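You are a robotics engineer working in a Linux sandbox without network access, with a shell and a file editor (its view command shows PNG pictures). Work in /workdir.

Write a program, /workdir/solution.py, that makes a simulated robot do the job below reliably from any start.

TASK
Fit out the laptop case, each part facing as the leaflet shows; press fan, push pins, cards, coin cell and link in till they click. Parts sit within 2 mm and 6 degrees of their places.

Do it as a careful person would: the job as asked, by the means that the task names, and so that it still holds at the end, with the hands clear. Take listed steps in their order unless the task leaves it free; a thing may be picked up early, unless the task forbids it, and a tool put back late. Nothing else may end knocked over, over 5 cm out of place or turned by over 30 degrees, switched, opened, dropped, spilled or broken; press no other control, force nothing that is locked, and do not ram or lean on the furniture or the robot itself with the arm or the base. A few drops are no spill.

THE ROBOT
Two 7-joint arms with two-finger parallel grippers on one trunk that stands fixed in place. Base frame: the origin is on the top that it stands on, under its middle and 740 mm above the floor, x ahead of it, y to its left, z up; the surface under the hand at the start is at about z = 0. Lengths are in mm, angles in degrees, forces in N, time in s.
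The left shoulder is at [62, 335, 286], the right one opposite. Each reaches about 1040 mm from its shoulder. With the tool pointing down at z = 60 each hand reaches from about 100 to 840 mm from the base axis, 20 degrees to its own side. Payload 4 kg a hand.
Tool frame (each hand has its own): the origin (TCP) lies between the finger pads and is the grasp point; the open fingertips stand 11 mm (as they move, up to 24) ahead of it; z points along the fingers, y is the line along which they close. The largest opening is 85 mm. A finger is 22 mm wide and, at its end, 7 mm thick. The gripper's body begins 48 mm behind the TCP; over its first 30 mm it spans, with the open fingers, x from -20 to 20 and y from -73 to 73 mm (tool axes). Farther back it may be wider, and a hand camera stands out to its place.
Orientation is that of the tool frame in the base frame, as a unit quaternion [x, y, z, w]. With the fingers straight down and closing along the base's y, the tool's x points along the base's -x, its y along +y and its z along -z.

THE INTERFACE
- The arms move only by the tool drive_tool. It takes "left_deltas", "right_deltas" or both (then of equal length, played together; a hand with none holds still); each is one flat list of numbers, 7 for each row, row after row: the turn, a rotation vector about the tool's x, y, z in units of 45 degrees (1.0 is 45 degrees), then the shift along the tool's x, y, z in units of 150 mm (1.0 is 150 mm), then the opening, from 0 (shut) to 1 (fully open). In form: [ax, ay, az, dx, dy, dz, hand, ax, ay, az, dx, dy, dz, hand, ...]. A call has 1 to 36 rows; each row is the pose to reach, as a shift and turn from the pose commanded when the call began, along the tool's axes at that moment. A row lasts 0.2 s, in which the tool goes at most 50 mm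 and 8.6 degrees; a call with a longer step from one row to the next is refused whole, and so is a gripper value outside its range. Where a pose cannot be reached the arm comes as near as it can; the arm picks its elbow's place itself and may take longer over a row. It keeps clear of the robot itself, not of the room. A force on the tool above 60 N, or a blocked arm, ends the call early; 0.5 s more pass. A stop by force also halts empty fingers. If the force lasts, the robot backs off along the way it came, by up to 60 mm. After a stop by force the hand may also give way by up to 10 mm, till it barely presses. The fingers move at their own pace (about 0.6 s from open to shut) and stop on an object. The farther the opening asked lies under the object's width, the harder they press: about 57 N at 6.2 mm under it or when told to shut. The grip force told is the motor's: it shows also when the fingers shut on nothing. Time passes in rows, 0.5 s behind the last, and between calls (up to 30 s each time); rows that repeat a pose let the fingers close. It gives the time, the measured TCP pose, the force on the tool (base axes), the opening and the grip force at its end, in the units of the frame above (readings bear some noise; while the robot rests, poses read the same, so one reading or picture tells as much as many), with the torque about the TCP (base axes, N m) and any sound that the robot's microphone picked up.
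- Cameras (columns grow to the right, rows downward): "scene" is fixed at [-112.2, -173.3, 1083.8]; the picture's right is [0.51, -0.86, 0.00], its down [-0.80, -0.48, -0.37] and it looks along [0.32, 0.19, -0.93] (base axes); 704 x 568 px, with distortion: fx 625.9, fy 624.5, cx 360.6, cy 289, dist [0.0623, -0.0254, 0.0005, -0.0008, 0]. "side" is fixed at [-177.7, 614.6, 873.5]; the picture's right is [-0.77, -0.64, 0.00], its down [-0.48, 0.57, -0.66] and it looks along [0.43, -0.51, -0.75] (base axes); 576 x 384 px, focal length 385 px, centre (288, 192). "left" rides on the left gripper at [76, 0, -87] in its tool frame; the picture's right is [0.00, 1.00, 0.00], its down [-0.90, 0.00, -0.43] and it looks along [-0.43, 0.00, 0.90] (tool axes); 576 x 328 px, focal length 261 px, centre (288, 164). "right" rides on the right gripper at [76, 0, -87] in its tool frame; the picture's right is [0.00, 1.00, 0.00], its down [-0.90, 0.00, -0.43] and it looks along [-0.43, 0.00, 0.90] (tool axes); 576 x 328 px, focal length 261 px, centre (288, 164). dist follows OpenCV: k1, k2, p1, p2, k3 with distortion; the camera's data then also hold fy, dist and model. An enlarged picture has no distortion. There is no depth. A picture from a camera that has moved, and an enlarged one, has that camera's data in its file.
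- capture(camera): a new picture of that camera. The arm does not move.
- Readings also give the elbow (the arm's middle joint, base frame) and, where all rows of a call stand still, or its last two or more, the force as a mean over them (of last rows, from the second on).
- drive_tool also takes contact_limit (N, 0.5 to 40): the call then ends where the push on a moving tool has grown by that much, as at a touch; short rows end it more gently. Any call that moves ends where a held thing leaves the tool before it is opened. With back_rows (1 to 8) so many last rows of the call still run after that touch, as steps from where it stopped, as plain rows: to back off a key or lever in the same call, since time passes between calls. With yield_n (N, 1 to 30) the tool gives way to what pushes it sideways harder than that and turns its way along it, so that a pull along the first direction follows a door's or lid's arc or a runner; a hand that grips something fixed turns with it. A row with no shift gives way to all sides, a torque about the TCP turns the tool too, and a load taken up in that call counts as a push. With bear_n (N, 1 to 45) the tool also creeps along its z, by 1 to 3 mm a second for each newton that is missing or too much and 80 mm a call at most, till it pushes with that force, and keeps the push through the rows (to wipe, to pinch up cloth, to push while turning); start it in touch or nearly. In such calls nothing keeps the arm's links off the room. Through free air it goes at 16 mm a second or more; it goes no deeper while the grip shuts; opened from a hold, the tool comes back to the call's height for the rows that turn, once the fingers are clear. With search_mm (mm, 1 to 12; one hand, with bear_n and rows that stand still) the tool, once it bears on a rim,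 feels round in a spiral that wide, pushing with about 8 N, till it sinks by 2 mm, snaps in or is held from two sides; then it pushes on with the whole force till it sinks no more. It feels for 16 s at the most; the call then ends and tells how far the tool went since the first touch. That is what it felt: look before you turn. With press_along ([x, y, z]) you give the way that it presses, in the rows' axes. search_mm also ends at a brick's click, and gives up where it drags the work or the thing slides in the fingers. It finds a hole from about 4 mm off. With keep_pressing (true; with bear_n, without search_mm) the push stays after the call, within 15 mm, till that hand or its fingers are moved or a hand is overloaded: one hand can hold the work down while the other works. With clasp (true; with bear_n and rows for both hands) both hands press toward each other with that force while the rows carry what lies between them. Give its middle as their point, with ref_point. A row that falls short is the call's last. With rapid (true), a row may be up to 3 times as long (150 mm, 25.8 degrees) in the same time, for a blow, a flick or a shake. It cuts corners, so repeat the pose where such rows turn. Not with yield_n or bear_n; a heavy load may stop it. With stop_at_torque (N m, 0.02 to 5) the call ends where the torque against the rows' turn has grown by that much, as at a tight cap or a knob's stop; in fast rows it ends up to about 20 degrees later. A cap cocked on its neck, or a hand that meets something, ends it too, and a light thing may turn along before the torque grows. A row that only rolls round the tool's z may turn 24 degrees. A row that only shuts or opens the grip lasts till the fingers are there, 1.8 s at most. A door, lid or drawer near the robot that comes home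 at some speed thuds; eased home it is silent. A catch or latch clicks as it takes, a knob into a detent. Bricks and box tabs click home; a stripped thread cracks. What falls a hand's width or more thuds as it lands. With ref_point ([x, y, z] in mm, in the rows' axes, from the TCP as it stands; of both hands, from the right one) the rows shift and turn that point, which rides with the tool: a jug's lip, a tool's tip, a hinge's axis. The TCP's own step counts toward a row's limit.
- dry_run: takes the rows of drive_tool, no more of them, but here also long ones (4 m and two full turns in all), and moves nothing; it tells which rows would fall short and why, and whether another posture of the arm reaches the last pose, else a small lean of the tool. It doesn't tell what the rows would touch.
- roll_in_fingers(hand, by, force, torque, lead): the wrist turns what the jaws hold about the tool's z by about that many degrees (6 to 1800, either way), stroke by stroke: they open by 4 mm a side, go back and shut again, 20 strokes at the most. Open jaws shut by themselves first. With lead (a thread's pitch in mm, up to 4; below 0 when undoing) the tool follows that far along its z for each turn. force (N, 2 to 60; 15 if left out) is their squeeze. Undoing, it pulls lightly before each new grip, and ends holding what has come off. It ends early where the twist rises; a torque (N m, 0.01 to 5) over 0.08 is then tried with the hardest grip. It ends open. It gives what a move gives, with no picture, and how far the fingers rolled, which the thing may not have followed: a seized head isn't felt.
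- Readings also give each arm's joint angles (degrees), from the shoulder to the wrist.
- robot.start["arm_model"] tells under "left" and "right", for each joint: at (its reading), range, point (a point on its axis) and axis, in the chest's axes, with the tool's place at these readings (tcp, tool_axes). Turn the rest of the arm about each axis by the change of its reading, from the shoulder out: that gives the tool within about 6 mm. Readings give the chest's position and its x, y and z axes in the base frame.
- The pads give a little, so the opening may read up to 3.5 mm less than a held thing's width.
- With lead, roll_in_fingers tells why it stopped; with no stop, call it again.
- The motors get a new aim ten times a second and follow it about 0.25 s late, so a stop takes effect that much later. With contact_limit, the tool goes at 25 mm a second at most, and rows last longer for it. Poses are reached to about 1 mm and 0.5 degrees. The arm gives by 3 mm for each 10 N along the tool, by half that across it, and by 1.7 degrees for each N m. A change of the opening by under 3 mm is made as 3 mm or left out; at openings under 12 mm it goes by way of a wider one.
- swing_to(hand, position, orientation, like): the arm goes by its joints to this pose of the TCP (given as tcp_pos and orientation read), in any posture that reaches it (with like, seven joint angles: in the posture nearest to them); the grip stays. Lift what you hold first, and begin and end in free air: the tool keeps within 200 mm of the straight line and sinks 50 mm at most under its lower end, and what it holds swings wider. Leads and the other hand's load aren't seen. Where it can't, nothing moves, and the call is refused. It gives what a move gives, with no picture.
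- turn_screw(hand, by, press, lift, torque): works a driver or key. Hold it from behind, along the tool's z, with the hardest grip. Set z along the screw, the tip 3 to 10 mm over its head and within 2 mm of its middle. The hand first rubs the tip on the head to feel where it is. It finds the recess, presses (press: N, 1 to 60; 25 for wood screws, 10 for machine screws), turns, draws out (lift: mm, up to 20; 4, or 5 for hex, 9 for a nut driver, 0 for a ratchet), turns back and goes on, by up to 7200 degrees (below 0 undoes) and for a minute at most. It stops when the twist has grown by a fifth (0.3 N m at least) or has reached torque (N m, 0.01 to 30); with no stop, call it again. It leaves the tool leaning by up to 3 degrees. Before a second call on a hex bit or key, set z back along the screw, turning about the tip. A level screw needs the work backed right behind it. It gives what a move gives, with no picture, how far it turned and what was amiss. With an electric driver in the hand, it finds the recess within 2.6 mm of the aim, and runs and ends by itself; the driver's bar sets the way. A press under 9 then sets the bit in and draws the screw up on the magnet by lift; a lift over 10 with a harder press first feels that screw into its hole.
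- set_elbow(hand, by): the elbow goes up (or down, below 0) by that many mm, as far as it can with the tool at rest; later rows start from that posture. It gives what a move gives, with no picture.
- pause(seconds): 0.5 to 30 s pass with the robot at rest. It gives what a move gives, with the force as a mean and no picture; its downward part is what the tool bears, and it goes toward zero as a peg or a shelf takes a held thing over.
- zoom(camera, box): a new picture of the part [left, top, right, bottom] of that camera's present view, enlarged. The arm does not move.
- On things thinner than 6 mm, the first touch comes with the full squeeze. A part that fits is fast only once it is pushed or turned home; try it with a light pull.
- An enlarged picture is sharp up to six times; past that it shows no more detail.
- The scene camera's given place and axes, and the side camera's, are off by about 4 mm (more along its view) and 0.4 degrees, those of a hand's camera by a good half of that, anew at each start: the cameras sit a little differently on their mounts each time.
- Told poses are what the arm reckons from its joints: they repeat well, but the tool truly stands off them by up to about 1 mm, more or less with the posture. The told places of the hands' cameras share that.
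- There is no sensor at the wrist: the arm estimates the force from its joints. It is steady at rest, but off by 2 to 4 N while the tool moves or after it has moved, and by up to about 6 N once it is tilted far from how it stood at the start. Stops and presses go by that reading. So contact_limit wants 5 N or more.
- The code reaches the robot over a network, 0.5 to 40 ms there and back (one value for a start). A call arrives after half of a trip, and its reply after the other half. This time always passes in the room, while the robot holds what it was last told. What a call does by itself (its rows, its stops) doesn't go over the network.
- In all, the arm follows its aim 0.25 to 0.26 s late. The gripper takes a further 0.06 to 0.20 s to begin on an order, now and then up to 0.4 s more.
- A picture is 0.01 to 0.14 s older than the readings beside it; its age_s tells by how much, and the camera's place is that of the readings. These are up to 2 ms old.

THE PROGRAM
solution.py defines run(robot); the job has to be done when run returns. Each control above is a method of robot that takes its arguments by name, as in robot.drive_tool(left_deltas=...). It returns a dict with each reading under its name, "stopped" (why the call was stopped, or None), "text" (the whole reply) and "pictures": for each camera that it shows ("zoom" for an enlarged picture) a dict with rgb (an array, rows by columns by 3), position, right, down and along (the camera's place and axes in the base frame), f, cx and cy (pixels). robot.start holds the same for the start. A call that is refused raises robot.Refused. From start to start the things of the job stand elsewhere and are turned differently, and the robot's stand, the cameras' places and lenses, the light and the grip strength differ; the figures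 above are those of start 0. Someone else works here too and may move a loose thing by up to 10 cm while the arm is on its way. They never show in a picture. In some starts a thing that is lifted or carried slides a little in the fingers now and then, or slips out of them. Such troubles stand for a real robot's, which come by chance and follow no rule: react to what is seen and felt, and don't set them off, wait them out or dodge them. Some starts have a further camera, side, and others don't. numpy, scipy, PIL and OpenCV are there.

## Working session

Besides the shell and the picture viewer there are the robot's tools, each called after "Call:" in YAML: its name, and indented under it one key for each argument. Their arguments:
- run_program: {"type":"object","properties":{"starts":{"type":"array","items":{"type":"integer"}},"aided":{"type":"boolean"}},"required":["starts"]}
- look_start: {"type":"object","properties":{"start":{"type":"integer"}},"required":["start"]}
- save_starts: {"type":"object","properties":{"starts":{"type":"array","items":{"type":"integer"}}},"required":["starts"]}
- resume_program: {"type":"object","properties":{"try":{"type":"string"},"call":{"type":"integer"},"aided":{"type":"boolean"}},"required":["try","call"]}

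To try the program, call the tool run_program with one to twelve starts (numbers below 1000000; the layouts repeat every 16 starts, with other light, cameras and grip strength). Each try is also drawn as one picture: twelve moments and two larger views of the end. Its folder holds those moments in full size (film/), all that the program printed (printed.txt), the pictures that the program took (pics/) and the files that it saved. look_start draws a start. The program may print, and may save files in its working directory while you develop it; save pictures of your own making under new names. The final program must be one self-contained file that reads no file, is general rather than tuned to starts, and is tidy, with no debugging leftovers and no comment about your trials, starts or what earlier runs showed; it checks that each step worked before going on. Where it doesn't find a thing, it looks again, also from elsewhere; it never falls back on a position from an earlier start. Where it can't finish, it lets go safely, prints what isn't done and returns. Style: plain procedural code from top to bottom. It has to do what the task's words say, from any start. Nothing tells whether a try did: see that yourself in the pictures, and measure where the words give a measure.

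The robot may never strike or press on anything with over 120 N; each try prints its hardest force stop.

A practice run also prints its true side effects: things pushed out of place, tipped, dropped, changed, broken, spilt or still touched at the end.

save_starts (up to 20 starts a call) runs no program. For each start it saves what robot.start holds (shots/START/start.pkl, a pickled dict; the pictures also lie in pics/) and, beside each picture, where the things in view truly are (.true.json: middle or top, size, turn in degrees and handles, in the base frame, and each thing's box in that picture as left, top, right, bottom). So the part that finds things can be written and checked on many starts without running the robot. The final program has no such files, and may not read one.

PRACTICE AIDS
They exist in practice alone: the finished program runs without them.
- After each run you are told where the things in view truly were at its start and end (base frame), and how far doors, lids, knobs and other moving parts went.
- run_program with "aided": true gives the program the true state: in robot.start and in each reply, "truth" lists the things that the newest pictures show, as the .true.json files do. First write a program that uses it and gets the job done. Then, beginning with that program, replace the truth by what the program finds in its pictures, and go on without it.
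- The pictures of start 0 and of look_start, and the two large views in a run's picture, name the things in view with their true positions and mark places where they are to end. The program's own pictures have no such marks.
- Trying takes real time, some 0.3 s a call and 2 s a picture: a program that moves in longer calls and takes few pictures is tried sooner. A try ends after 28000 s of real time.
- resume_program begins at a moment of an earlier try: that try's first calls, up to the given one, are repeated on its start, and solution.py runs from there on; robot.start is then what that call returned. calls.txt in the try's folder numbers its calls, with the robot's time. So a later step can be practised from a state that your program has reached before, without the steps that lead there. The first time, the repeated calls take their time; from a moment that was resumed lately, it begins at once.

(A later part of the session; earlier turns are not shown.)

```bash
cd /workdir; ls; wc -l src/*.py; cat dev/mk.sh; cat src/a_head.py src/b_shapes.py
```

```text
dev
pics
runs
shots
solution.py
src
start0
  101 src/a_head.py
  202 src/b_shapes.py
  344 src/c_arm.py
  131 src/d_see.py
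  202 src/e_find.py
  271 src/f_plan.py
  243 src/g_look.py
  311 src/h_job.py
   77 src/i_run.py
 1882 total
# usage: mk.sh "python settings" [extra]
cd /workdir; (cat src/*.py dev/tail.py dev/r1.py ${2:+dev/$2.py}; echo "ONLY=range(17); TRIES=6; DROPS=[]; SEED=0; RESUME=None; BUDGET=2200"; echo "$1") > solution.py; python3 -c "import solution"
"""Fits out the laptop case in the leaflet's order, guided by the hand cameras.

Every thing is a small model of convex bodies. Models are found in overview pictures, fitted to the edges
of close pictures, and then picked, set on their seats, pressed and checked one after the other.
Lengths are in mm and angles in degrees; poses are 4 x 4 matrices in the base frame.
"""
from itertools import islice, product

import cv2
import numpy as np
from numpy.linalg import inv, norm
from scipy.sparse.csgraph import dijkstra
from scipy.spatial import ConvexHull
from scipy.spatial.transform import Rotation

S = {}
SIDE = {'left': 1, 'right': -1}
OTHER = {'left': 'right', 'right': 'left'}


class Failed(Exception):
    """A step did not work; the caller looks again and tries anew."""


class Refusal(Failed):
    """The robot would not take an order."""


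# ---------------------------------------------------------------- poses

def turn(axis, degrees=1.0):
    return cv2.Rodrigues(np.asarray(axis, float) * np.radians(degrees))[0]


def rotvec(R):
    return Rotation.from_matrix(R).as_rotvec(degrees=True)


def frame(R=np.eye(3), p=(0, 0, 0)):
    T = np.eye(4)
    T[:3, :3], T[:3, 3] = R, p
    return T


def shift(x, y, z):
    return frame(p=(x, y, z))


def rx(a):
    return frame(turn((1, 0, 0), a))


def ry(a):
    return frame(turn((0, 1, 0), a))


def rz(a):
    return frame(turn((0, 0, 1), a))


def apply(T, P):
    return np.asarray(P, float) @ T[:3, :3].T + T[:3, 3]


def gap(A, B):
    """The shift and the turn that lead from pose A to pose B, in A's axes."""
    D = inv(A) @ B
    return np.r_[D[:3, 3], rotvec(D[:3, :3])]


def nudge(d):
    return frame(turn(d[3:]), d[:3])


def unit(v):
    return v / (norm(v, axis=-1, keepdims=True) + 1e-9)


def heading(v):
    return np.degrees(np.arctan2(v[1], v[0]))


def climb(z):
    """How steeply a unit vector with this z rises."""
    return np.degrees(np.arcsin(np.clip(z, -1, 1)))


def lean(T):
    """How far a pose's z is from upright."""
    return 90 - climb(T[2, 2])


def raised(T, by):
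    return shift(0, 0, by) @ T


def pointing(yaw, tilt=0.0):
    """A tool that points down with its camera toward yaw; a tilt above 0 swings the fingers toward the camera."""
    return rz(yaw) @ ry(-tilt) @ rx(180)


# ---------------------------------------------------------------- models

def solid(points, colour, crisp=True):
    """A convex body with its planes and edges. Only a crisp body shows edges inside its outline."""
    points = np.asarray(points, float)
    hull = ConvexHull(points)
    planes, face = np.unique(hull.equations.round(4) + 0.0, axis=0, return_inverse=True)
    edges = []
    for i, (corners, neighbours) in enumerate(zip(hull.simplices, hull.neighbors)):
        for k, j in enumerate(neighbours):
            if i < j and face[i] != face[j]:
                one, other = planes[face[i], :3], planes[face[j], :3]
                edges.append([*points[np.delete(corners, k)].ravel(), *one, *other, crisp and one @ other < 0.75])
    return dict(points=points, planes=planes, edges=np.array(edges), colour=colour)


def oblong(x, y, w, d):
    return np.array([(-w, -d), (w, -d), (w, d), (-w, d)]) / 2 + (x, y)


def circle(x, y, r, n=24):
    a = np.arange(n) * 2 * np.pi / n
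    return np.c_[np.cos(a), np.sin(a)] * r * (1 + 3.3 / n ** 2) + (x, y)


def rounded(w, d, radii):
    """An oblong with its corners rounded, counterclockwise from the upper right one."""
    corners = []
    for k, (corner, r) in enumerate(zip(((1, 1), (-1, 1), (-1, -1), (1, -1)), radii)):
        a = np.radians(90 * k + np.linspace(0, 90, 5))
        corners.append(np.multiply(corner, (w / 2 - r, d / 2 - r)) + r * np.c_[np.cos(a), np.sin(a)])
    return np.vstack(corners)


def level(outline, z):
    return np.c_[outline, np.full(len(outline), z)]


def prism(outline, z0, z1, colour):
    return solid(np.r_[level(outline, z0), level(outline, z1)], colour)


def level_rings(rings, n):
    return np.vstack([level(circle(0, 0, r, n), z) for r, z in rings])


def lathed(x, y, rings, colour, n=24):
    return solid(level_rings(rings, n) + (x, y, 0), colour, False)


def box(x, y, w, d, z0, z1, colour, bevel=0.0):
    if not bevel:
        return prism(oblong(x, y, w, d), z0, z1, colour)
    b = 2 * bevel
    rings = [(w - b, d - b, z) for z in (z0, z1)]
    rings += [(w - u, d - v, z) for u, v in ((0, b), (b, 0)) for z in (z0 + bevel, z1 - bevel)]
    return solid(np.vstack([level(oblong(x, y, u, v), z) for u, v, z in rings]), colour, False)


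def mark(outline, z, colour):
    """A print, or the rim of a hole, on a level face."""
    points, up = level(outline, z), np.tile((0, 0, 1, 0, 0, 1, 1), (len(outline), 1))
    return dict(prism(outline, z - 0.2, z + 0.01, colour), edges=np.c_[points, np.roll(points, 1, 0), up])


def lug(x, y, facing, length, z0, z1, colour):
    """A chamfered guide whose inner face is at (x, y) and looks along the given angle."""
    side = [(0, z0), (-2, z0), (-2, z1), (-1.2, z1), (0, z1 - 1.6)]
    points = [(u, v, z) for u, z in side for v in (-length / 2, length / 2)]
    return solid(apply(shift(x, y, 0) @ rz(facing), points), colour)


def corner_lugs(x, y, w, d, play, inset, length, z0, z1, colour):
    lugs = []
    for u in (-1, 1):
        for v in (-1, 1):
            lugs.append(lug(x + u * (w / 2 + play), y + v * (d / 2 - inset), 90 + 90 * u, length, z0, z1, colour))
            lugs.append(lug(x + u * (w / 2 - inset), y + v * (d / 2 + play), -90 * v, length, z0, z1, colour))
    return lugs


def peg(x, y, top):
    return lathed(x, y, ((1.6, FLOOR), (1.6, top - 2), (0.6, top)), 'dark', 12)


def model(solids):
    joined = {key: np.vstack([s[key] for s in solids]) for key in ('points', 'planes', 'edges')}
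    return dict(joined, solids=solids, first=np.cumsum([0] + [len(s['planes']) for s in solids[:-1]]))


FLOOR, BOARD = 11.0, 13.5


def case_solids():
    """The case in its jig: x to the right and y upward as in the leaflet, z from the bench."""
    s = [box(0, 0.7, 347, 238.6, 0, 8, 'orange'), box(0, 1, 316, 210, 8, FLOOR, 'grey'), box(0, 36, 176, 126, FLOOR, BOARD, 'dark')]
    for y in (75, 29):
        s += [mark(oblong(18, y, 65.8, 27.8), 15.3, 'dark'), box(18, y + 17.25, 55.7, 3.5, BOARD, 15.8, 'white')]
        s += corner_lugs(18, y, 68, 30, 0.25, 3, 5.1, BOARD, 18.1, 'white')
    s += [mark(oblong(8, -11, 77.8, 19.8), 15.3, 'dark'), box(50.45, -11, 4, 10, BOARD, 15.8, 'white')]
    s += corner_lugs(8, -11, 80, 22, 0.25, 3, 5.1, BOARD, 18.1, 'white')
    s += [prism(circle(-62, -5, 9.5), BOARD, 15.5, 'white')]
    s += [box(-58, 61, 23.9, 23.9, BOARD, 16.85, 'green'), mark(oblong(-58, 61, 12.1, 10.1), 16.95, 'metal')]
    s += [box(81.5, 9, 12, 12, 14.7, 16.5, 'white'), lug(73.7, 9, 0, 8.1, 14.7, 19.3, 'white')]
    s += [box(125, y, 39.7, d, FLOOR, 12.7, 'grey') for y, d in ((65, 7.7), (25, 19.6), (-7, 7.7))]
    s += [peg(110, y, 19.1) for y in (65, -7)]
    s += corner_lugs(-124.05, 19, 52, 52, 0.4, 4.5, 8, FLOOR, 16, 'grey')
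    s += corner_lugs(0, -65, 84, 40, 0.35, 3.5, 6, FLOOR, 13.45, 'grey')
    for u in (-1, 1):
        s += [prism(circle(-58, 61 + 23 * u, 5.05), BOARD, 17, 'yellow'), mark(circle(-58, 61 + 23 * u, 2.3), 17, 'dark')]
        s += [lug(-58, 61 + 30.35 * u, -90 * u, 10.1, BOARD, 20.05, 'white')]
        s += [lug(79.5, 9 + 7.3 * u, -90 * u, 6.1, 14.7, 19.3, 'white'), lug(-140.05, 61 + 8.5 * u, -90 * u, 8, FLOOR, 16, 'grey')]
        s += [peg(u * x, y, 18.7) for x, y in ((135, 88.5), (109, 88.5), (134, -37), (134, -93))]
        s += [box(72 * u, -65, 11.7, 39.7, FLOOR, 14.3, 'grey'), lug(98.5 * u, -81, 90 + 90 * u, 14, FLOOR, 19, 'grey')]
        s += [box(158 * u, 1, 4, 208, 8, 20, 'dark', 0.6), box(0, 0.85 + 105.35 * u, 320.2, 4, 8, 20, 'dark', 0.6)]
        for v in (-1, 1):
            s += [lug(-62 + 7.25 * u, -5 + 7.25 * v, heading((-u, -v)), 5, BOARD, 17.8, 'white')]
            s += [lug(-58 + 16.35 * u, 61 + 25 * v, 90 + 90 * u, 6.1, BOARD, 20.05, 'white')]
            s += [lug(84 * u, -65 + 27.5 * v, -90 * v, 14, FLOOR, 19, 'grey')]
            s += [box(165 * u, 0.8 + 94.2 * v, 6.55, 26.1, 8, 15.05, 'white'), box(146.5 * u, 0.8 + 113.2 * v, 26.1, 6.55, 8, 15.05, 'white')]
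    return s


def port_solids():
    s = [box(0, 0, 44, 84, 0, 1.6, 'green'), box(-7, 11.2, 19.9, 27.9, 1.6, 3.7, 'dark'), box(-7, 28.5, 10, 3.5, 1.6, 4.1, 'white')]
    s += corner_lugs(-7, 11.2, 22, 30, 0.3, 3, 5.1, 1.6, 6.55, 'white')
    s += [box(-14.5, -20, 12, 12, 1.6, 3.8, 'white'), lug(-6.7, -20, 180, 8.1, 1.6, 6.6, 'white')]
    s += [lug(-12.5, -20 + 7.3 * v, -90 * v, 6.1, 1.6, 6.6, 'white') for v in (-1, 1)]
    s += [box(16.2, y, 11.9, 13.8, 1.6, 7.4, 'metal') for y in (-26.4, 0, 26.4)]
    return s + [mark(circle(-15, y, 2.05), 1.6, 'hole') for y in (-36, 36)]


SHAPES = {name: model(solids) for name, solids in dict(
    case=case_solids(),
    port=port_solids(),
    leaflet=[solid(apply(rx(59.3), box(0, 149, 424, 298, -2, 0, 'white')['points']), 'white', False)],
    stand=[lathed(0, 0, ((44, 0), (44, 70)), 'dark', 12), box(-25, 0, 190, 54, 70, 95, 'dark')]
    + [lathed(55, y, ((44, 0), (44, 280)), 'white', 12) for y in (-330, 330)],
    speaker=[box(0, 0, 21.9, 44, 0, 8.9, 'black', 1.2), mark(oblong(0, 0, 14.1, 28.1), 9.1, 'metal'),
             mark(oblong(0, 0, 8, 20), 9.12, 'black')]
    + [s for y in (-28, 28) for s in (prism(circle(0, y, 6.2), 0, 4, 'blue'), mark(circle(0, y, 2), 4, 'hole'))],
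    hinge=[box(0, 3.5, 39.6, 17.8, 0, 2, 'metal', 0.3), box(0, 1.2, 13.9, 13.1, 2, 8.6, 'metal'),
           solid([(x, y, z) for x in (-19.9, 19.9) for y, z in circle(9.85, 5, 3.5)], 'dark')]
    + [mark(circle(x, 0, 2.35), 2, 'hole') for x in (-13, 13)],
    touchpad=[box(0, 0, 84, 40, 0, 1.6, 'blue'), box(0, 0, 6, 24, 1.6, 3.4, 'white')]
    + [box(x, 0, 14.1, 14.1, 1.6, 2.9, 'dark') for x in (-18, 18)],
    fan=[prism(rounded(52, 52, (1, 1, 5, 5)), 0, 8.8, 'black'), mark(oblong(0, 23.45, 50, 5), 9, 'yellow'),
         mark(circle(0, -2.05, 7.85), 9.1, 'metal')],
    sink=[box(0, 0, 31.6, 59.8, 0, 2, 'metal', 0.3), mark(oblong(0, 0, 26.1, 26.1), 2.1, 'orange'),
          box(-40.1, 0, 104.1, 10, 2.4, 5.7, 'orange', 0.8), box(-66, 0, 51.7, 15.8, -5.9, 2.4, 'orange')]
    + [mark(circle(0, y, 2.8), 2, 'hole') for y in (-23, 23)],
    pin=[solid(apply(ry(90), level_rings(((5.5, 0), (5.5, 7.3), (4.7, 8)), 24)), 'white'),
         solid(apply(ry(90), level_rings(((2, 0), (2, -4.2), (1, -5.6)), 16)), 'white', False)],
    memory=[box(0, 0, 68, 30, 0, 1.6, 'green'), mark(oblong(-0.2, 13.35, 65.3, 3.2), 1.6, 'yellow')]
    + [box(x, -1.95, 12, 16, 1.6, 4.1, 'dark') for x in (-24, -8, 8, 24)],
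    coin=[lathed(0, 0, ((9.6, 0), (9.9, 0.3), (9.9, 2.9), (9.6, 3.2)), 'metal', 32),
          mark(oblong(0, 0, 8, 1.7), 3.2, 'dark'), mark(oblong(0, 0, 1.7, 8), 3.2, 'dark')],
    storage=[box(0, 0, 80.1, 22, 0, 1.6, 'red'), mark(oblong(38.2, 0.2, 3.5, 19.2), 1.6, 'yellow'),
             box(20, 0, 14, 14, 1.6, 3.9, 'dark'), box(-13.55, 0, 38.1, 15.1, 1.6, 4.1, 'white')],
    link=[box(0, 0, 44, 13.9, 0, 3.3, 'orange')] + [box(x, 0, 12, 11.9, 3.3, 5.6, 'black') for x in (-14.5, 14.5)],
    radio=[box(0, 0, 22.1, 30, 0, 1.6, 'blue'), mark(oblong(-0.2, 13.35, 19.3, 3.2), 1.6, 'yellow'),
           box(0, -2.85, 19, 21, 1.6, 4.1, 'metal')],
    battery=[box(0, 0, 195.9, 53.6, 0, 6, 'black', 0.6), box(107, 17.4, 5.6, 9.7, 1.4, 5, 'white'),
             mark(oblong(64.1, 18.4, 60, 15.9), 6.3, 'black')]
    + [mark(oblong(x, -7.3, 87.6, 38.4), 6, 'metal') for x in (-51.05, 51.05)]).items()}


def tip_z(opening):
    """How far the fingertips stand ahead of the TCP."""
    return np.sqrt(57.49 ** 2 - (opening / 2 - 5.7) ** 2) - 33.0


def finger_solids(opening):
    """In the tool's frame: the two layers of each finger's pad, and last the two links that carry them."""
    outline = rounded(22, 37.5, (6, 6, 0.5, 0.5)) + (0, tip_z(opening) - 18.75)
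    layers = [(s * (opening / 2 + a), s * (opening / 2 + b)) for a, b in ((0, 1.55), (1.55, 6.6)) for s in (-1, 1)]
    pads = [solid([(x, y, z) for x, z in outline for y in ys], 'dark') for ys in layers]
    return pads + [box(0, s * (opening / 2 + 15), 30, 34, -70, tip_z(opening) - 33, 'dark') for s in (-1, 1)]


def crossings(shape, points, eye):
    """For each point and each body: where the line from the point (0) to the eye (1) enters and leaves it."""
    planes = shape['planes'].astype(np.float32)
    at_point = np.float32(points) @ planes[:, :3].T + planes[:, 3] + 0.06
    slope = np.float32(eye - points) @ planes[:, :3].T
    t = -at_point / np.where(np.abs(slope) < 1e-6, 1e-6, slope)
    enter = np.maximum.reduceat(np.where(slope < -1e-6, t, 0), shape['first'], axis=1).clip(0)
    leave = np.minimum.reduceat(np.where(slope < -1e-6, 1, t), shape['first'], axis=1)
    return enter, leave


def hidden(shape, T, points, eye):
    enter, leave = crossings(shape, apply(inv(T), points), apply(inv(T), eye))
    return (enter < leave).any(1)


def distances(shape, T, points):
    """How far each point is from a shape at the least; below 0 inside it."""
    beyond = apply(inv(T), points) @ shape['planes'][:, :3].T + shape['planes'][:, 3]
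    return np.maximum.reduceat(beyond, shape['first'], axis=1).min(1)
```

```bash
cd /workdir; cat src/c_arm.py src/d_see.py
```

```text
# ---------------------------------------------------------------- the arms

CAMERA = frame(np.array([[0, -0.9029, -0.4299], [1, 0, 0], [0, -0.4299, 0.9029]]), (76.0, 0.0, -87.0))
HAND_BALLS = np.array([(0, -50, -58, 24), (0, 0, -62, 22), (0, 50, -58, 24), (0, -25, -100, 34), (0, 25, -100, 34), (-20, 0, -110, 35),
                       (0, 0, -130, 42), (0, 0, -180, 46), (84, 0, -98, 34), (58, -25, -168, 30), (58, 25, -168, 30)], float)
STAND_BALLS = np.array([(0, 0, 10, 52), (0, 0, 50, 45), (45, 0, 85, 36), (0, 0, 90, 38), (-50, 0, 85, 40), (-95, 0, 85, 40)]
                       + [(-0.28 * z + 22, 0, z, 30) for z in range(130, 900, 45)]
                       + [(55, y, z, 58) for y in (-330, 330) for z in range(10, 320, 50)], float)
CLUTTER = 31.0
NOTHING = np.zeros((0, 3))


def act(name, **arguments):
    try:
        S['now'] = {**S['now'], **getattr(S['robot'], name)(**arguments)}
    except S['robot'].Refused as refusal:
        raise Refusal(f'{name} was refused: {refusal}')
    S['clicked'] |= any(line.startswith('heard') and ('snap' in line or 'click' in line) for line in S['now']['text'].split('\n'))
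    return S['now']


def tool(hand):
    """The tool's pose, brought in line with the place that the hand's camera told last."""
    return frame(Rotation.from_quat(S['now'][hand + '_orientation']).as_matrix(), S['now'][hand + '_tcp_pos'] + S['bias'][hand])


def force(hand):
    return np.array(S['now'][hand + '_contact_force'], float)


def joints(hand):
    return np.array(S['now'][hand + '_joint angles'], float)


def opening(hand):
    return S['now'][hand + '_opening']


def shoulder(hand):
    return np.array([60.0, 330.0 * SIDE[hand], 286.0])


def forward(hand, q):
    """The tool's pose, and each joint's place and axis, at these joint angles."""
    arm = S['arm'][hand]
    R, p, points, axes = np.eye(3), S['chest'], [], []
    for at, point, axis, angle in zip(arm['at'], arm['point'], arm['axis'], q):
        points.append(R @ point + p)
        axes.append(R @ axis)
        R = R @ turn(axis, angle - at)
        p = points[-1] - R @ point
    return frame(R @ arm['tool_axes'].T, R @ arm['tcp'] + p), np.array(points), np.array(axes)


def posture(hand, T):
    """Joint angles for a pose with the elbow up, or None where it is out of reach or near a joint's end."""
    wrist = apply(T, (0, 0, -310)) - shoulder(hand)
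    if not 248 < norm(wrist) < 715:
        return None
    bend = np.degrees(np.arccos((norm(wrist) ** 2 - 421 ** 2 - 314 ** 2) / (2 * 421 * 314)))
    rise = 90 - climb(unit(wrist)[2]) - climb(314 * np.sin(np.radians(bend)) / norm(wrist))
    q = np.array([-SIDE[hand] * heading(wrist), rise, 0, bend, 0, 0, 0])
    at, _, axes = forward(hand, q)
    basis = np.c_[np.cross(axes[5], axes[4]), axes[5], axes[4]]
    q[4:] = Rotation.from_matrix(basis.T @ T[:3, :3] @ at[:3, :3].T @ basis).as_euler('ZYZ', degrees=True)
    if abs(q[4]) > 90:
        q[4:] = q[4] + 180, -q[5], q[6] + 180
    for _ in range(8):
        at, points, axes = forward(hand, q)
        miss = np.r_[(T[:3, 3] - at[:3, 3]) / 300, cv2.Rodrigues(T[:3, :3] @ at[:3, :3].T)[0].ravel()]
        if np.abs(miss).max() < 5e-3:
            q, limits = (q + 180) % 360 - 180, S['arm'][hand]['range']
            return q if min((q - limits[:, 0]).min(), (limits[:, 1] - q).min()) > 1.5 and abs(q[6]) < 168 else None
        J = np.c_[np.cross(axes, at[:3, 3] - points) / 300, axes].T * (1, 1, 0.1, 1, 1, 1, 1)
        q = q + np.degrees(J.T @ np.linalg.solve(J @ J.T + 1e-3 * np.eye(6), miss)) * (1, 1, 0.1, 1, 1, 1, 1)
    return None


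def hand_balls(T, width=30.0, load=NOTHING):
    """Balls (x, y, z, radius) that hold the hand's body, then the fingers, then the corners of what they hold."""
    fingers = [(x, y * (width / 2 + 3), z, 5) for x in (-7, 7) for y in (-1, 1) for z in (tip_z(width) - 5, -10)]
    local = np.r_[HAND_BALLS, fingers, level(load, 0)]
    return np.c_[apply(T, local[:, :3]), local[:, 3]]


def arm_balls(hand, q, width=30.0, load=NOTHING):
    """Balls that hold the arm from above the shoulder, and then those of the hand."""
    T, points, _ = forward(hand, q)
    links = np.r_[np.linspace(points[1], points[3], 7)[4:], np.linspace(points[3], points[5], 6)[1:],
                  np.linspace(points[5], points[6], 4)[1:3]]
    return np.r_[level(links, 50), hand_balls(T, width, load)]


def bottom(balls):
    return (balls[:, 2] - balls[:, 3]).min()


def room_for(hand, balls):
    """The least room between these balls and the walls, the leaflet, the robot's stand and the parked arm."""
    P, r = balls[:, :3], balls[:, 3]
    other_base = [(55, -330 * SIDE[hand], z, 70 + 20 * (z > 200)) for z in range(10, 320, 50)]
    fixed = np.r_[STAND_BALLS + (0, 0, 0, 6), other_base, S['parked'][OTHER[hand]] + (0, 0, 0, 25)]
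    room = [(norm(P[:, None] - fixed[:, :3], axis=2) - fixed[:, 3]).min(1),
            S['bench'][1, 0] - P[:, 0], P[:, 1] - S['bench'][0, 1] + 30, S['bench'][1, 1] + 30 - P[:, 1]]
    if S['leaflet'] is not None:
        x, y, z = apply(inv(S['leaflet']), P).T
        room.append(np.max([np.abs(x) - 212, -y, 0.51 * z - 0.86 * y, z - 258], axis=0) - 4)
    return (np.min(room, axis=0) - r).min()


def reachable(hand, poses, width=30.0, load=NOTHING, room=0.0):
    """Whether the arm has room at all these poses and takes them in one and the same way."""
    postures = []
    for T in poses:
        q = posture(hand, T)
        if q is None or any(hand == other and norm(gap(T, U)[:3]) < 70 and norm(gap(T, U)[3:]) < 35 for other, U in S['barred']):
            return False
        balls = arm_balls(hand, q, width, load)
        if room_for(hand, balls) < room or bottom(balls[:len(balls) - len(load) - 8]) < 14:
            return False
        postures.append(q)
    return np.ptp(postures, axis=0).max() < 75


def drive(hand, poses, grip=None, **options):
    """Plays poses as rows of one call; grip is the opening to ask for, in mm. Tells why it was stopped, if it was."""
    S['grip'][hand] = S['grip'][hand] if grip is None else float(np.clip(grip / 85, 0, 1))
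    steps = [gap(aim(hand), pose).round(4) for pose in poses]
    rows = [float(v) for d in steps for v in (*(d[3:] / 45), *(d[:3] / 150), S['grip'][hand])]
    act('drive_tool', **{hand + '_deltas': rows}, **options)
    note_aim(hand, poses[-1])
    return S['now']['stopped']


def aim(hand):
    """The pose that the hand was last told to take; rows count from it."""
    return shift(*S['bias'][hand]) @ S['aim'][hand]


def note_aim(hand, T):
    given_up = S['now']['stopped'] or 'now the measured' in S['now']['text']
    S['aim'][hand] = shift(*-S['bias'][hand]) @ (tool(hand) if given_up else T)


def trim_aim(hand):
    """A hand in free air stands near its aim, so the reading corrects what the aim is thought to be."""
    d = gap(aim(hand), tool(hand))
    S['aim'][hand] = S['aim'][hand] @ nudge(d * (1 if norm(d[:3]) > 1.2 else 0.4))


def move(hand, T, grip=None, step=30.0, **options):
    """Goes straight to a pose."""
    A = aim(hand)
    d = gap(A, T)
    n = int(np.clip(max(norm(d[:3]) / step, norm(d[3:]) / 6) + 1, 1, 35))
    return drive(hand, [A @ nudge(d * min(k / n, 1)) for k in range(1, n + 2)], grip, **options)


def set_fingers(hand, width):
    """Opens or shuts the fingers; a stop by force halts them, so they are then told once more."""
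    if drive(hand, [aim(hand)] * 4, width):
        drive(hand, [aim(hand)] * 4, width)


def holding(hand):
    return S['now'][hand + '_gripper_force'] > 4 and opening(hand) > 3


def sweep(one, other):
    """The largest turn of a joint between two postures; the last joint counts less."""
    return (np.abs(other - one) * (1, 1, 1, 1, 1, 1, 0.4)).max(-1)


def swing(hand, T, q):
    """Goes by the joints, in stretches short enough to be taken as they are."""
    stretches = np.linspace(joints(hand), q, int(sweep(joints(hand), q) / 50) + 2)
    for before, like in zip(stretches, stretches[1:]):
        if sweep(joints(hand), before) > 8:
            raise Refusal('the arm took another posture')
        pose = T if sweep(like, q) < 0.01 else forward(hand, like)[0]
        act('swing_to', hand=hand, position=(pose[:3, 3] - S['bias'][hand]).tolist(), like=like.tolist(),
            orientation=Rotation.from_matrix(pose[:3, :3]).as_quat().tolist())
        note_aim(hand, pose)
        if S['now']['stopped']:
            raise Failed('stopped on the way')


def glide(hand, q):
    """Follows the way of a swing row by row, for where the robot finds no way of its own. Tells whether the arm kept up."""
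    poses = [forward(hand, like)[0] for like in np.linspace(joints(hand), q, int(sweep(joints(hand), q)) + 2)[1:]]
    for k in range(0, len(poses), 24):
        rows = poses[k:k + 24]
        if drive(hand, rows):
            raise Failed('stopped on the way')
        if norm(gap(tool(hand), rows[-1])) > 8:
            return False
    return True


def lifted(hand, T, load):
    """A pose raised until the hand and its load pass over all that lies on the bench."""
    return raised(T, max(CLUTTER + 4 - bottom(hand_balls(T, opening(hand), load)), 0))


def folded(hand, angle):
    """A pose high above the arm's base, from which the arm can turn any way."""
    return shift(*shoulder(hand)) @ rz(angle) @ shift(190, 0, 170) @ pointing(0)


def stations(hand, end, load):
    """Poses through which a way to a pose may lead: at places between, turned in ways between, low and high."""
    start, middle = tool(hand), shoulder(hand) * (1, 1, 0)
    A, B = start[:3, 3], end[:3, 3]
    turns = [forward(hand, q)[0] for q in np.linspace(joints(hand), posture(hand, end), 4)]
    turns += [pointing(heading(T[:, 1]) + 90) for T in (start, end)]
    places = [*np.linspace(A, B, 4), middle + (230, -130 * SIDE[hand], 0), middle + (200, -270 * SIDE[hand], 0)]
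    places += [middle + 250 * unit((P - middle) * (1, 1, 0)) for P in (A, B)]
    drawn_in = [folded(hand, heading(P - middle)) for P in (A, B)] + [raised(T, up) for T in (start, end) for up in (45, 150)]
    return drawn_in + [raised(lifted(hand, frame(T[:3, :3], place * (1, 1, 0)), load), up)
                       for T, place, up in product(turns, places, (0, 15, 90, 260))]


def toll(hand, one, other, load, pinched=0.0):
    """What a swing costs: its time, and more where there is little room or a load is carried high.
    pinched is the lack of room that is put up with, since the arm has it already."""
    postures = np.linspace(one, other, int(sweep(one, other) / 3) + 3)[1:]
    room, highs = 25, []
    for q in np.r_[postures[len(postures) // 2:], postures[:len(postures) // 2]]:
        balls = arm_balls(hand, q, opening(hand), load)
        room = min(room, room_for(hand, balls))
        if room < -pinched or bottom(balls) < CLUTTER:
            return np.inf
        highs.append(bottom(balls[-len(load):]) - CLUTTER if len(load) else 0)
    return (1.5 + sweep(one, other) / 25) * (1 + np.mean(highs) / 20) + (25 - room) / 5


def route(hand, end, load, refused):
    """A cheap clear way to a pose as a list of (pose, joint angles), or None.
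    Swings are tried only as they come up; the longer that takes, the more the tried ones are preferred."""
    stops = [(None, joints(hand)), (end, posture(hand, end))]
    if stops[1][1] is None:
        return None
    if not refused and toll(hand, stops[0][1], stops[1][1], load) < 4.5 + sweep(stops[0][1], stops[1][1]) / 20:
        return stops[1:]
    for T in stations(hand, end, load):
        q = posture(hand, T)
        if q is not None and min(sweep(q, other) for _, other in stops) > 1.5 and toll(hand, q, q, load) < np.inf:
            stops.append((T, q))
    Q = np.array([q for _, q in stops])
    high = np.array([bottom(arm_balls(hand, q, 30, load)[-len(load):]) - CLUTTER if len(load) else 0 for q in Q]).clip(0)
    costs = (1.5 + sweep(Q[:, None], Q) / 25) * (1 + (high[:, None] + high) / 40)
    for one, other in refused:
        costs[np.ix_(sweep(Q, one) < 12, sweep(Q, other) < 12)] = np.inf
    known = np.zeros(costs.shape, bool)
    pinched = max(1 - room_for(hand, arm_balls(hand, Q[0], opening(hand), load)), 0)
    while known.sum() < 2500:
        doubt = np.where(known, 1, 1 + (known.sum() / 500) ** 2)
        before, way = dijkstra(costs * doubt, indices=0, return_predecessors=True)[1], [1]
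        while way[0] > 0:
            way.insert(0, before[way[0]])
        if way[0] < 0:
            return None
        if known[way[:-1], way[1:]].all():
            return [stops[k] for k in way[1:]]
        for i, j in zip(way, way[1:]):
            if not known[i, j]:
                costs[i, j], known[i, j] = toll(hand, Q[i], Q[j], load, pinched * (i == 0)), True
    return None


def cross(hand, end, load):
    """Takes the arm over the bench to a pose. Tells whether there was a way."""
    refused = []
    while len(refused) < 4:
        way = route(hand, end, load, refused)
        if way is None:
            break
        try:
            for pose, q in way:
                swing(hand, pose, q)
                if sweep(joints(hand), q) > 8 and pose is not way[-1][0]:
                    raise Refusal('the arm took another posture')
            return True
        except Refusal:
            refused.append((joints(hand), q))
    way = route(hand, end, load, []) if refused else None
    return way is not None and all(glide(hand, q) for _, q in way)


def travel(hand, T, load=NOTHING):
    """Goes to a pose: up, across and down, with the other arm parked. A pose that it cannot come to is barred."""
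    if not S['idle'][OTHER[hand]]:
        park(OTHER[hand])
    S['idle'][hand] = False
    start = lifted(hand, aim(hand), load)
    if start[2, 3] > aim(hand)[2, 3] + 1 and move(hand, start, step=12):
        raise Failed('stopped on the way up')
    there = cross(hand, lifted(hand, T, load), load)
    if there and norm(gap(aim(hand), T)) > 1 and move(hand, T, step=12):
        raise Failed('stopped on the way down')
    if not there or norm(gap(tool(hand), T)) > 6:
        S['barred'].append((hand, T))
        raise Failed('there is no clear way')


def parking(hand):
    """The folded pose that is turned as far outward as the walls allow."""
    for angle in (90, 70, 50, 30, 10, -10):
        T = folded(hand, SIDE[hand] * angle)
        P = arm_balls(hand, posture(hand, T))
        if (SIDE[hand] * (P[:, 1] - S['bench'][int(hand == 'left'), 1]) + P[:, 3]).max() < 0:
            break
    return T


def park(hand):
    other, S['idle'][OTHER[hand]] = S['idle'][OTHER[hand]], True
    try:
        travel(hand, parking(hand))
    finally:
        S['idle'][OTHER[hand]] = other
    S['idle'][hand] = True


def set_bench(corners):
    """Notes the bench's least and greatest x and y, and where the arms then park."""
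    S['bench'] = np.array(corners, float)
    S['parked'] = {hand: arm_balls(hand, posture(hand, parking(hand))) for hand in SIDE}
    S['idle'] = {hand: norm(gap(tool(hand), parking(hand))) < 10 for hand in SIDE}


def wake(robot):
    arms = {hand: {key: np.array(value, float) for key, value in robot.start['arm_model'][hand].items()} for hand in SIDE}
    for arm in arms.values():
        arm['axis'] = unit(arm['axis'])
    S.clear()
    S.update(robot=robot, now=robot.start, arm=arms, chest=np.array(robot.start['chest position'], float), leaflet=None,
             case=None, grip=dict.fromkeys(SIDE, 1.0), fix=dict.fromkeys(SIDE, np.eye(4)), bias=dict.fromkeys(SIDE, np.zeros(3)),
             white={}, views=[], things=[], doubted=[], barred=[], missed=[], placed={}, load=None, clicked=False,
             latched=set(), random=np.random.default_rng(0))
    S['aim'] = {hand: tool(hand) for hand in SIDE}
    set_bench([(-100, -430), (650, 430)])


# ---------------------------------------------------------------- pictures and fitting

def project(view, P):
    c = (P - view['T'][:3, 3]) @ view['T'][:3, :3]
    return c[..., :2] / np.maximum(c[..., 2:], 1) * view['f'] + view['c']


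def inside(view, uv, margin=3):
    return ((uv > margin) & (uv < np.array(view['rgb'].shape[1::-1]) - 1 - margin)).all(-1)


def sample(image, uv):
    uv = np.float32(uv)
    return cv2.remap(image, uv[..., 0], uv[..., 1], cv2.INTER_LINEAR, borderMode=cv2.BORDER_REPLICATE)


def in_case():
    """The case and what has been put in: (shape, pose in the case's frame)."""
    return [(SHAPES['case'], np.eye(4))] + [(SHAPES[STEPS[k][0]], T) for k, T in S['placed'].items()]


def scenery():
    """What is known to stand about and may hide things: (shape, pose)."""
    leaflet = [] if S['leaflet'] is None else [(SHAPES['leaflet'], S['leaflet'])]
    return leaflet + ([] if S['case'] is None else [(shape, S['case'] @ T) for shape, T in in_case()])


def make_view(hand, picture):
    camera = frame(Rotation.from_matrix(np.c_[picture['right'], picture['down'], picture['along']]).as_matrix(), picture['position'])
    at, rgb = camera @ inv(CAMERA), cv2.GaussianBlur(np.float32(picture['rgb']), (0, 0), 0.8)
    S['bias'][hand] = at[:3, 3] - S['now'][hand + '_tcp_pos']
    trim_aim(hand)
    return dict(T=camera @ S['fix'][hand], f=picture['f'], c=np.array([picture['cx'], picture['cy']]) - 0.5, hand=hand, tool=at,
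                rgb=rgb, changed=np.ones(rgb.shape[:2], np.float32), grain=max(0.75 * np.median(np.abs(rgb[::3, 2:] - rgb[::3, :-2])), 0.3),
                blockers=[(model(finger_solids(opening(hand))), at)] + scenery())


def zoom(hand, middle, half_width):
    half = np.clip(half_width, 48, 288) * np.array([1, 164 / 288])
    middle = np.clip(middle, half, (576, 328) - half)
    box_ = [float(v) for v in (*(middle - half), *(middle + half))]
    return make_view(hand, act('zoom', camera=hand, box=box_)['pictures']['zoom'])


def look(hand, points, margin=8.0):
    """The most enlarged picture that holds these points, with a margin in mm."""
    camera = dict(T=tool(hand) @ CAMERA @ S['fix'][hand], f=261.4, c=np.array([288, 164]))
    uv = np.clip(project(camera, points), 0, (576, 328))
    half = np.ptp(uv, axis=0) / 2 + margin * camera['f'] / norm(points.mean(0) - camera['T'][:3, 3])
    return zoom(hand, (uv.min(0) + uv.max(0)) / 2, max(half[0], half[1] * 288 / 164))


def edge_points(shape, eye, spacing):
    """Points on those edges of a shape that show toward the eye, and the edges' directions, in the shape's frame."""
    e = shape['edges']
    to_eye = eye - e[:, :3]
    one, other = (e[:, 6:9] * to_eye).sum(1) > 0, (e[:, 9:12] * to_eye).sum(1) > 0
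    shown = np.flatnonzero((one != other) | (one & other & (e[:, 12] > 0)))
    along = e[shown, 3:6] - e[shown, :3]
    length = norm(np.cross(along, unit(to_eye[shown])), axis=1) + 1e-9
    ends = np.cumsum(length)
    at = np.arange(spacing / 2, ends[-1], spacing)
    k = np.searchsorted(ends, at)
    return e[shown[k], 3:6] - along[k] * ((ends[k] - at) / length[k])[:, None], unit(along[k])


def seen_points(shape, T, view, most=900):
    eye = view['T'][:3, 3]
    spacing = 4 * max(norm(apply(T, shape['points'].mean(0)) - eye), 100) / view['f']
    points, along = edge_points(shape, apply(inv(T), eye), spacing)
    keep = np.flatnonzero(inside(view, project(view, apply(T, points)), 6))
    keep = keep[np.linspace(0, len(keep) - 1, min(len(keep), most)).astype(int)]
    for other, pose in [(shape, T)] + [b for b in view['blockers'] if b[0] is not shape]:
        keep = keep[~hidden(other, pose, apply(T, points[keep]), eye)] if len(keep) else keep
    return points[keep], along[keep]


def find_edges(view, P, along, reach):
    """Looks across each projected edge for the likeliest step in colour: normals, offsets in pixels and weights."""
    uv = project(view, P)
    tangent = unit(project(view, P + 0.1 * along) - uv)
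    normal = tangent[:, ::-1] * (1, -1)
    t = np.arange(-np.ceil(2.5 * reach) - 2, np.ceil(2.5 * reach) + 2.1, 0.5)
    across = uv[:, None] + t[:, None] * normal[:, None]
    profile = sum(sample(view['rgb'], across + side * tangent[:, None]) for side in (-2, 0, 2)) / 3
    step = norm(profile[:, 4:] - profile[:, :-4], axis=2) / 3.46
    mid, t = step[:, 1:-1], t[3:-3]
    strength = mid ** 2 / (mid ** 2 + (3 * view['grain'] + 0.5) ** 2) * (mid / (mid + 10)) ** 0.3
    strength *= (mid >= step[:, :-2]) & (mid > step[:, 2:])
    k, rows = (strength * np.exp(-0.5 * (t / reach) ** 2)).argmax(1), np.arange(len(P))
    a, b, c = step[rows, k], step[rows, k + 1], step[rows, k + 2]
    offset = t[k] + 0.25 * np.clip((c - a) / np.maximum(2 * b - a - c, 1e-6), -1, 1)
    return normal, offset, strength[rows, k] * inside(view, uv)


def pixel_rates(view, P, normal):
    """How far each point's picture moves along its normal for a shift of the point by 1 mm along x, y and z."""
    R = view['T'][:3, :3]
    c = (P - view['T'][:3, 3]) @ R
    return (np.c_[normal, -(normal * c[:, :2]).sum(1) / c[:, 2]] * view['f'] / c[:, 2:]) @ R.T


def fit(shape, T, views, spread, reach=1.5, prior=None):
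    """Refines a shape's pose until its edges lie on the pictures' edges.

    spread: how far it may stray from the prior (3 shifts, 3 turns); reach: the first search width in mm.
    Gives the pose and the share of its edges that each picture bears out."""
    prior = T if prior is None else prior
    stiffness = 1 / np.asarray(spread, float) ** 2
    for n, width in enumerate(np.r_[reach, reach, np.geomspace(reach, 0.15, 6), 0.15]):
        if n % 3 == 0:
            samples = [seen_points(shape, T, view) for view in views]
        H, g, shares = np.diag(stiffness), stiffness * gap(T, prior), []
        for view, (points, along) in zip(views, samples):
            if len(points) < 12:
                shares.append(0.0)
                continue
            P = apply(T, points)
            scale = view['f'] / norm(P.mean(0) - view['T'][:3, 3])
            pixels = max(width * scale, 1.0)
            normal, offset, weight = find_edges(view, P, along @ T[:3, :3].T, pixels)
            shares.append(float(np.mean(np.minimum(weight / 0.5, 1) * (np.abs(offset) < max(1.0, 0.3 * scale)))))
            rate = pixel_rates(view, P, normal) @ T[:3, :3]
            J = np.c_[rate, np.radians(np.cross(points, rate))]
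            weight = weight / (1 + (offset / pixels) ** 2) ** 2
            weight = weight * min(1.0, 20 / (weight.sum() + 1e-9)) / max(0.7, 0.2 * scale) ** 2
            H, g = H + J.T @ (J * weight[:, None]), g + J.T @ (weight * offset)
        T = T @ nudge(np.linalg.solve(H, g))
    return T, np.array(shares)
```

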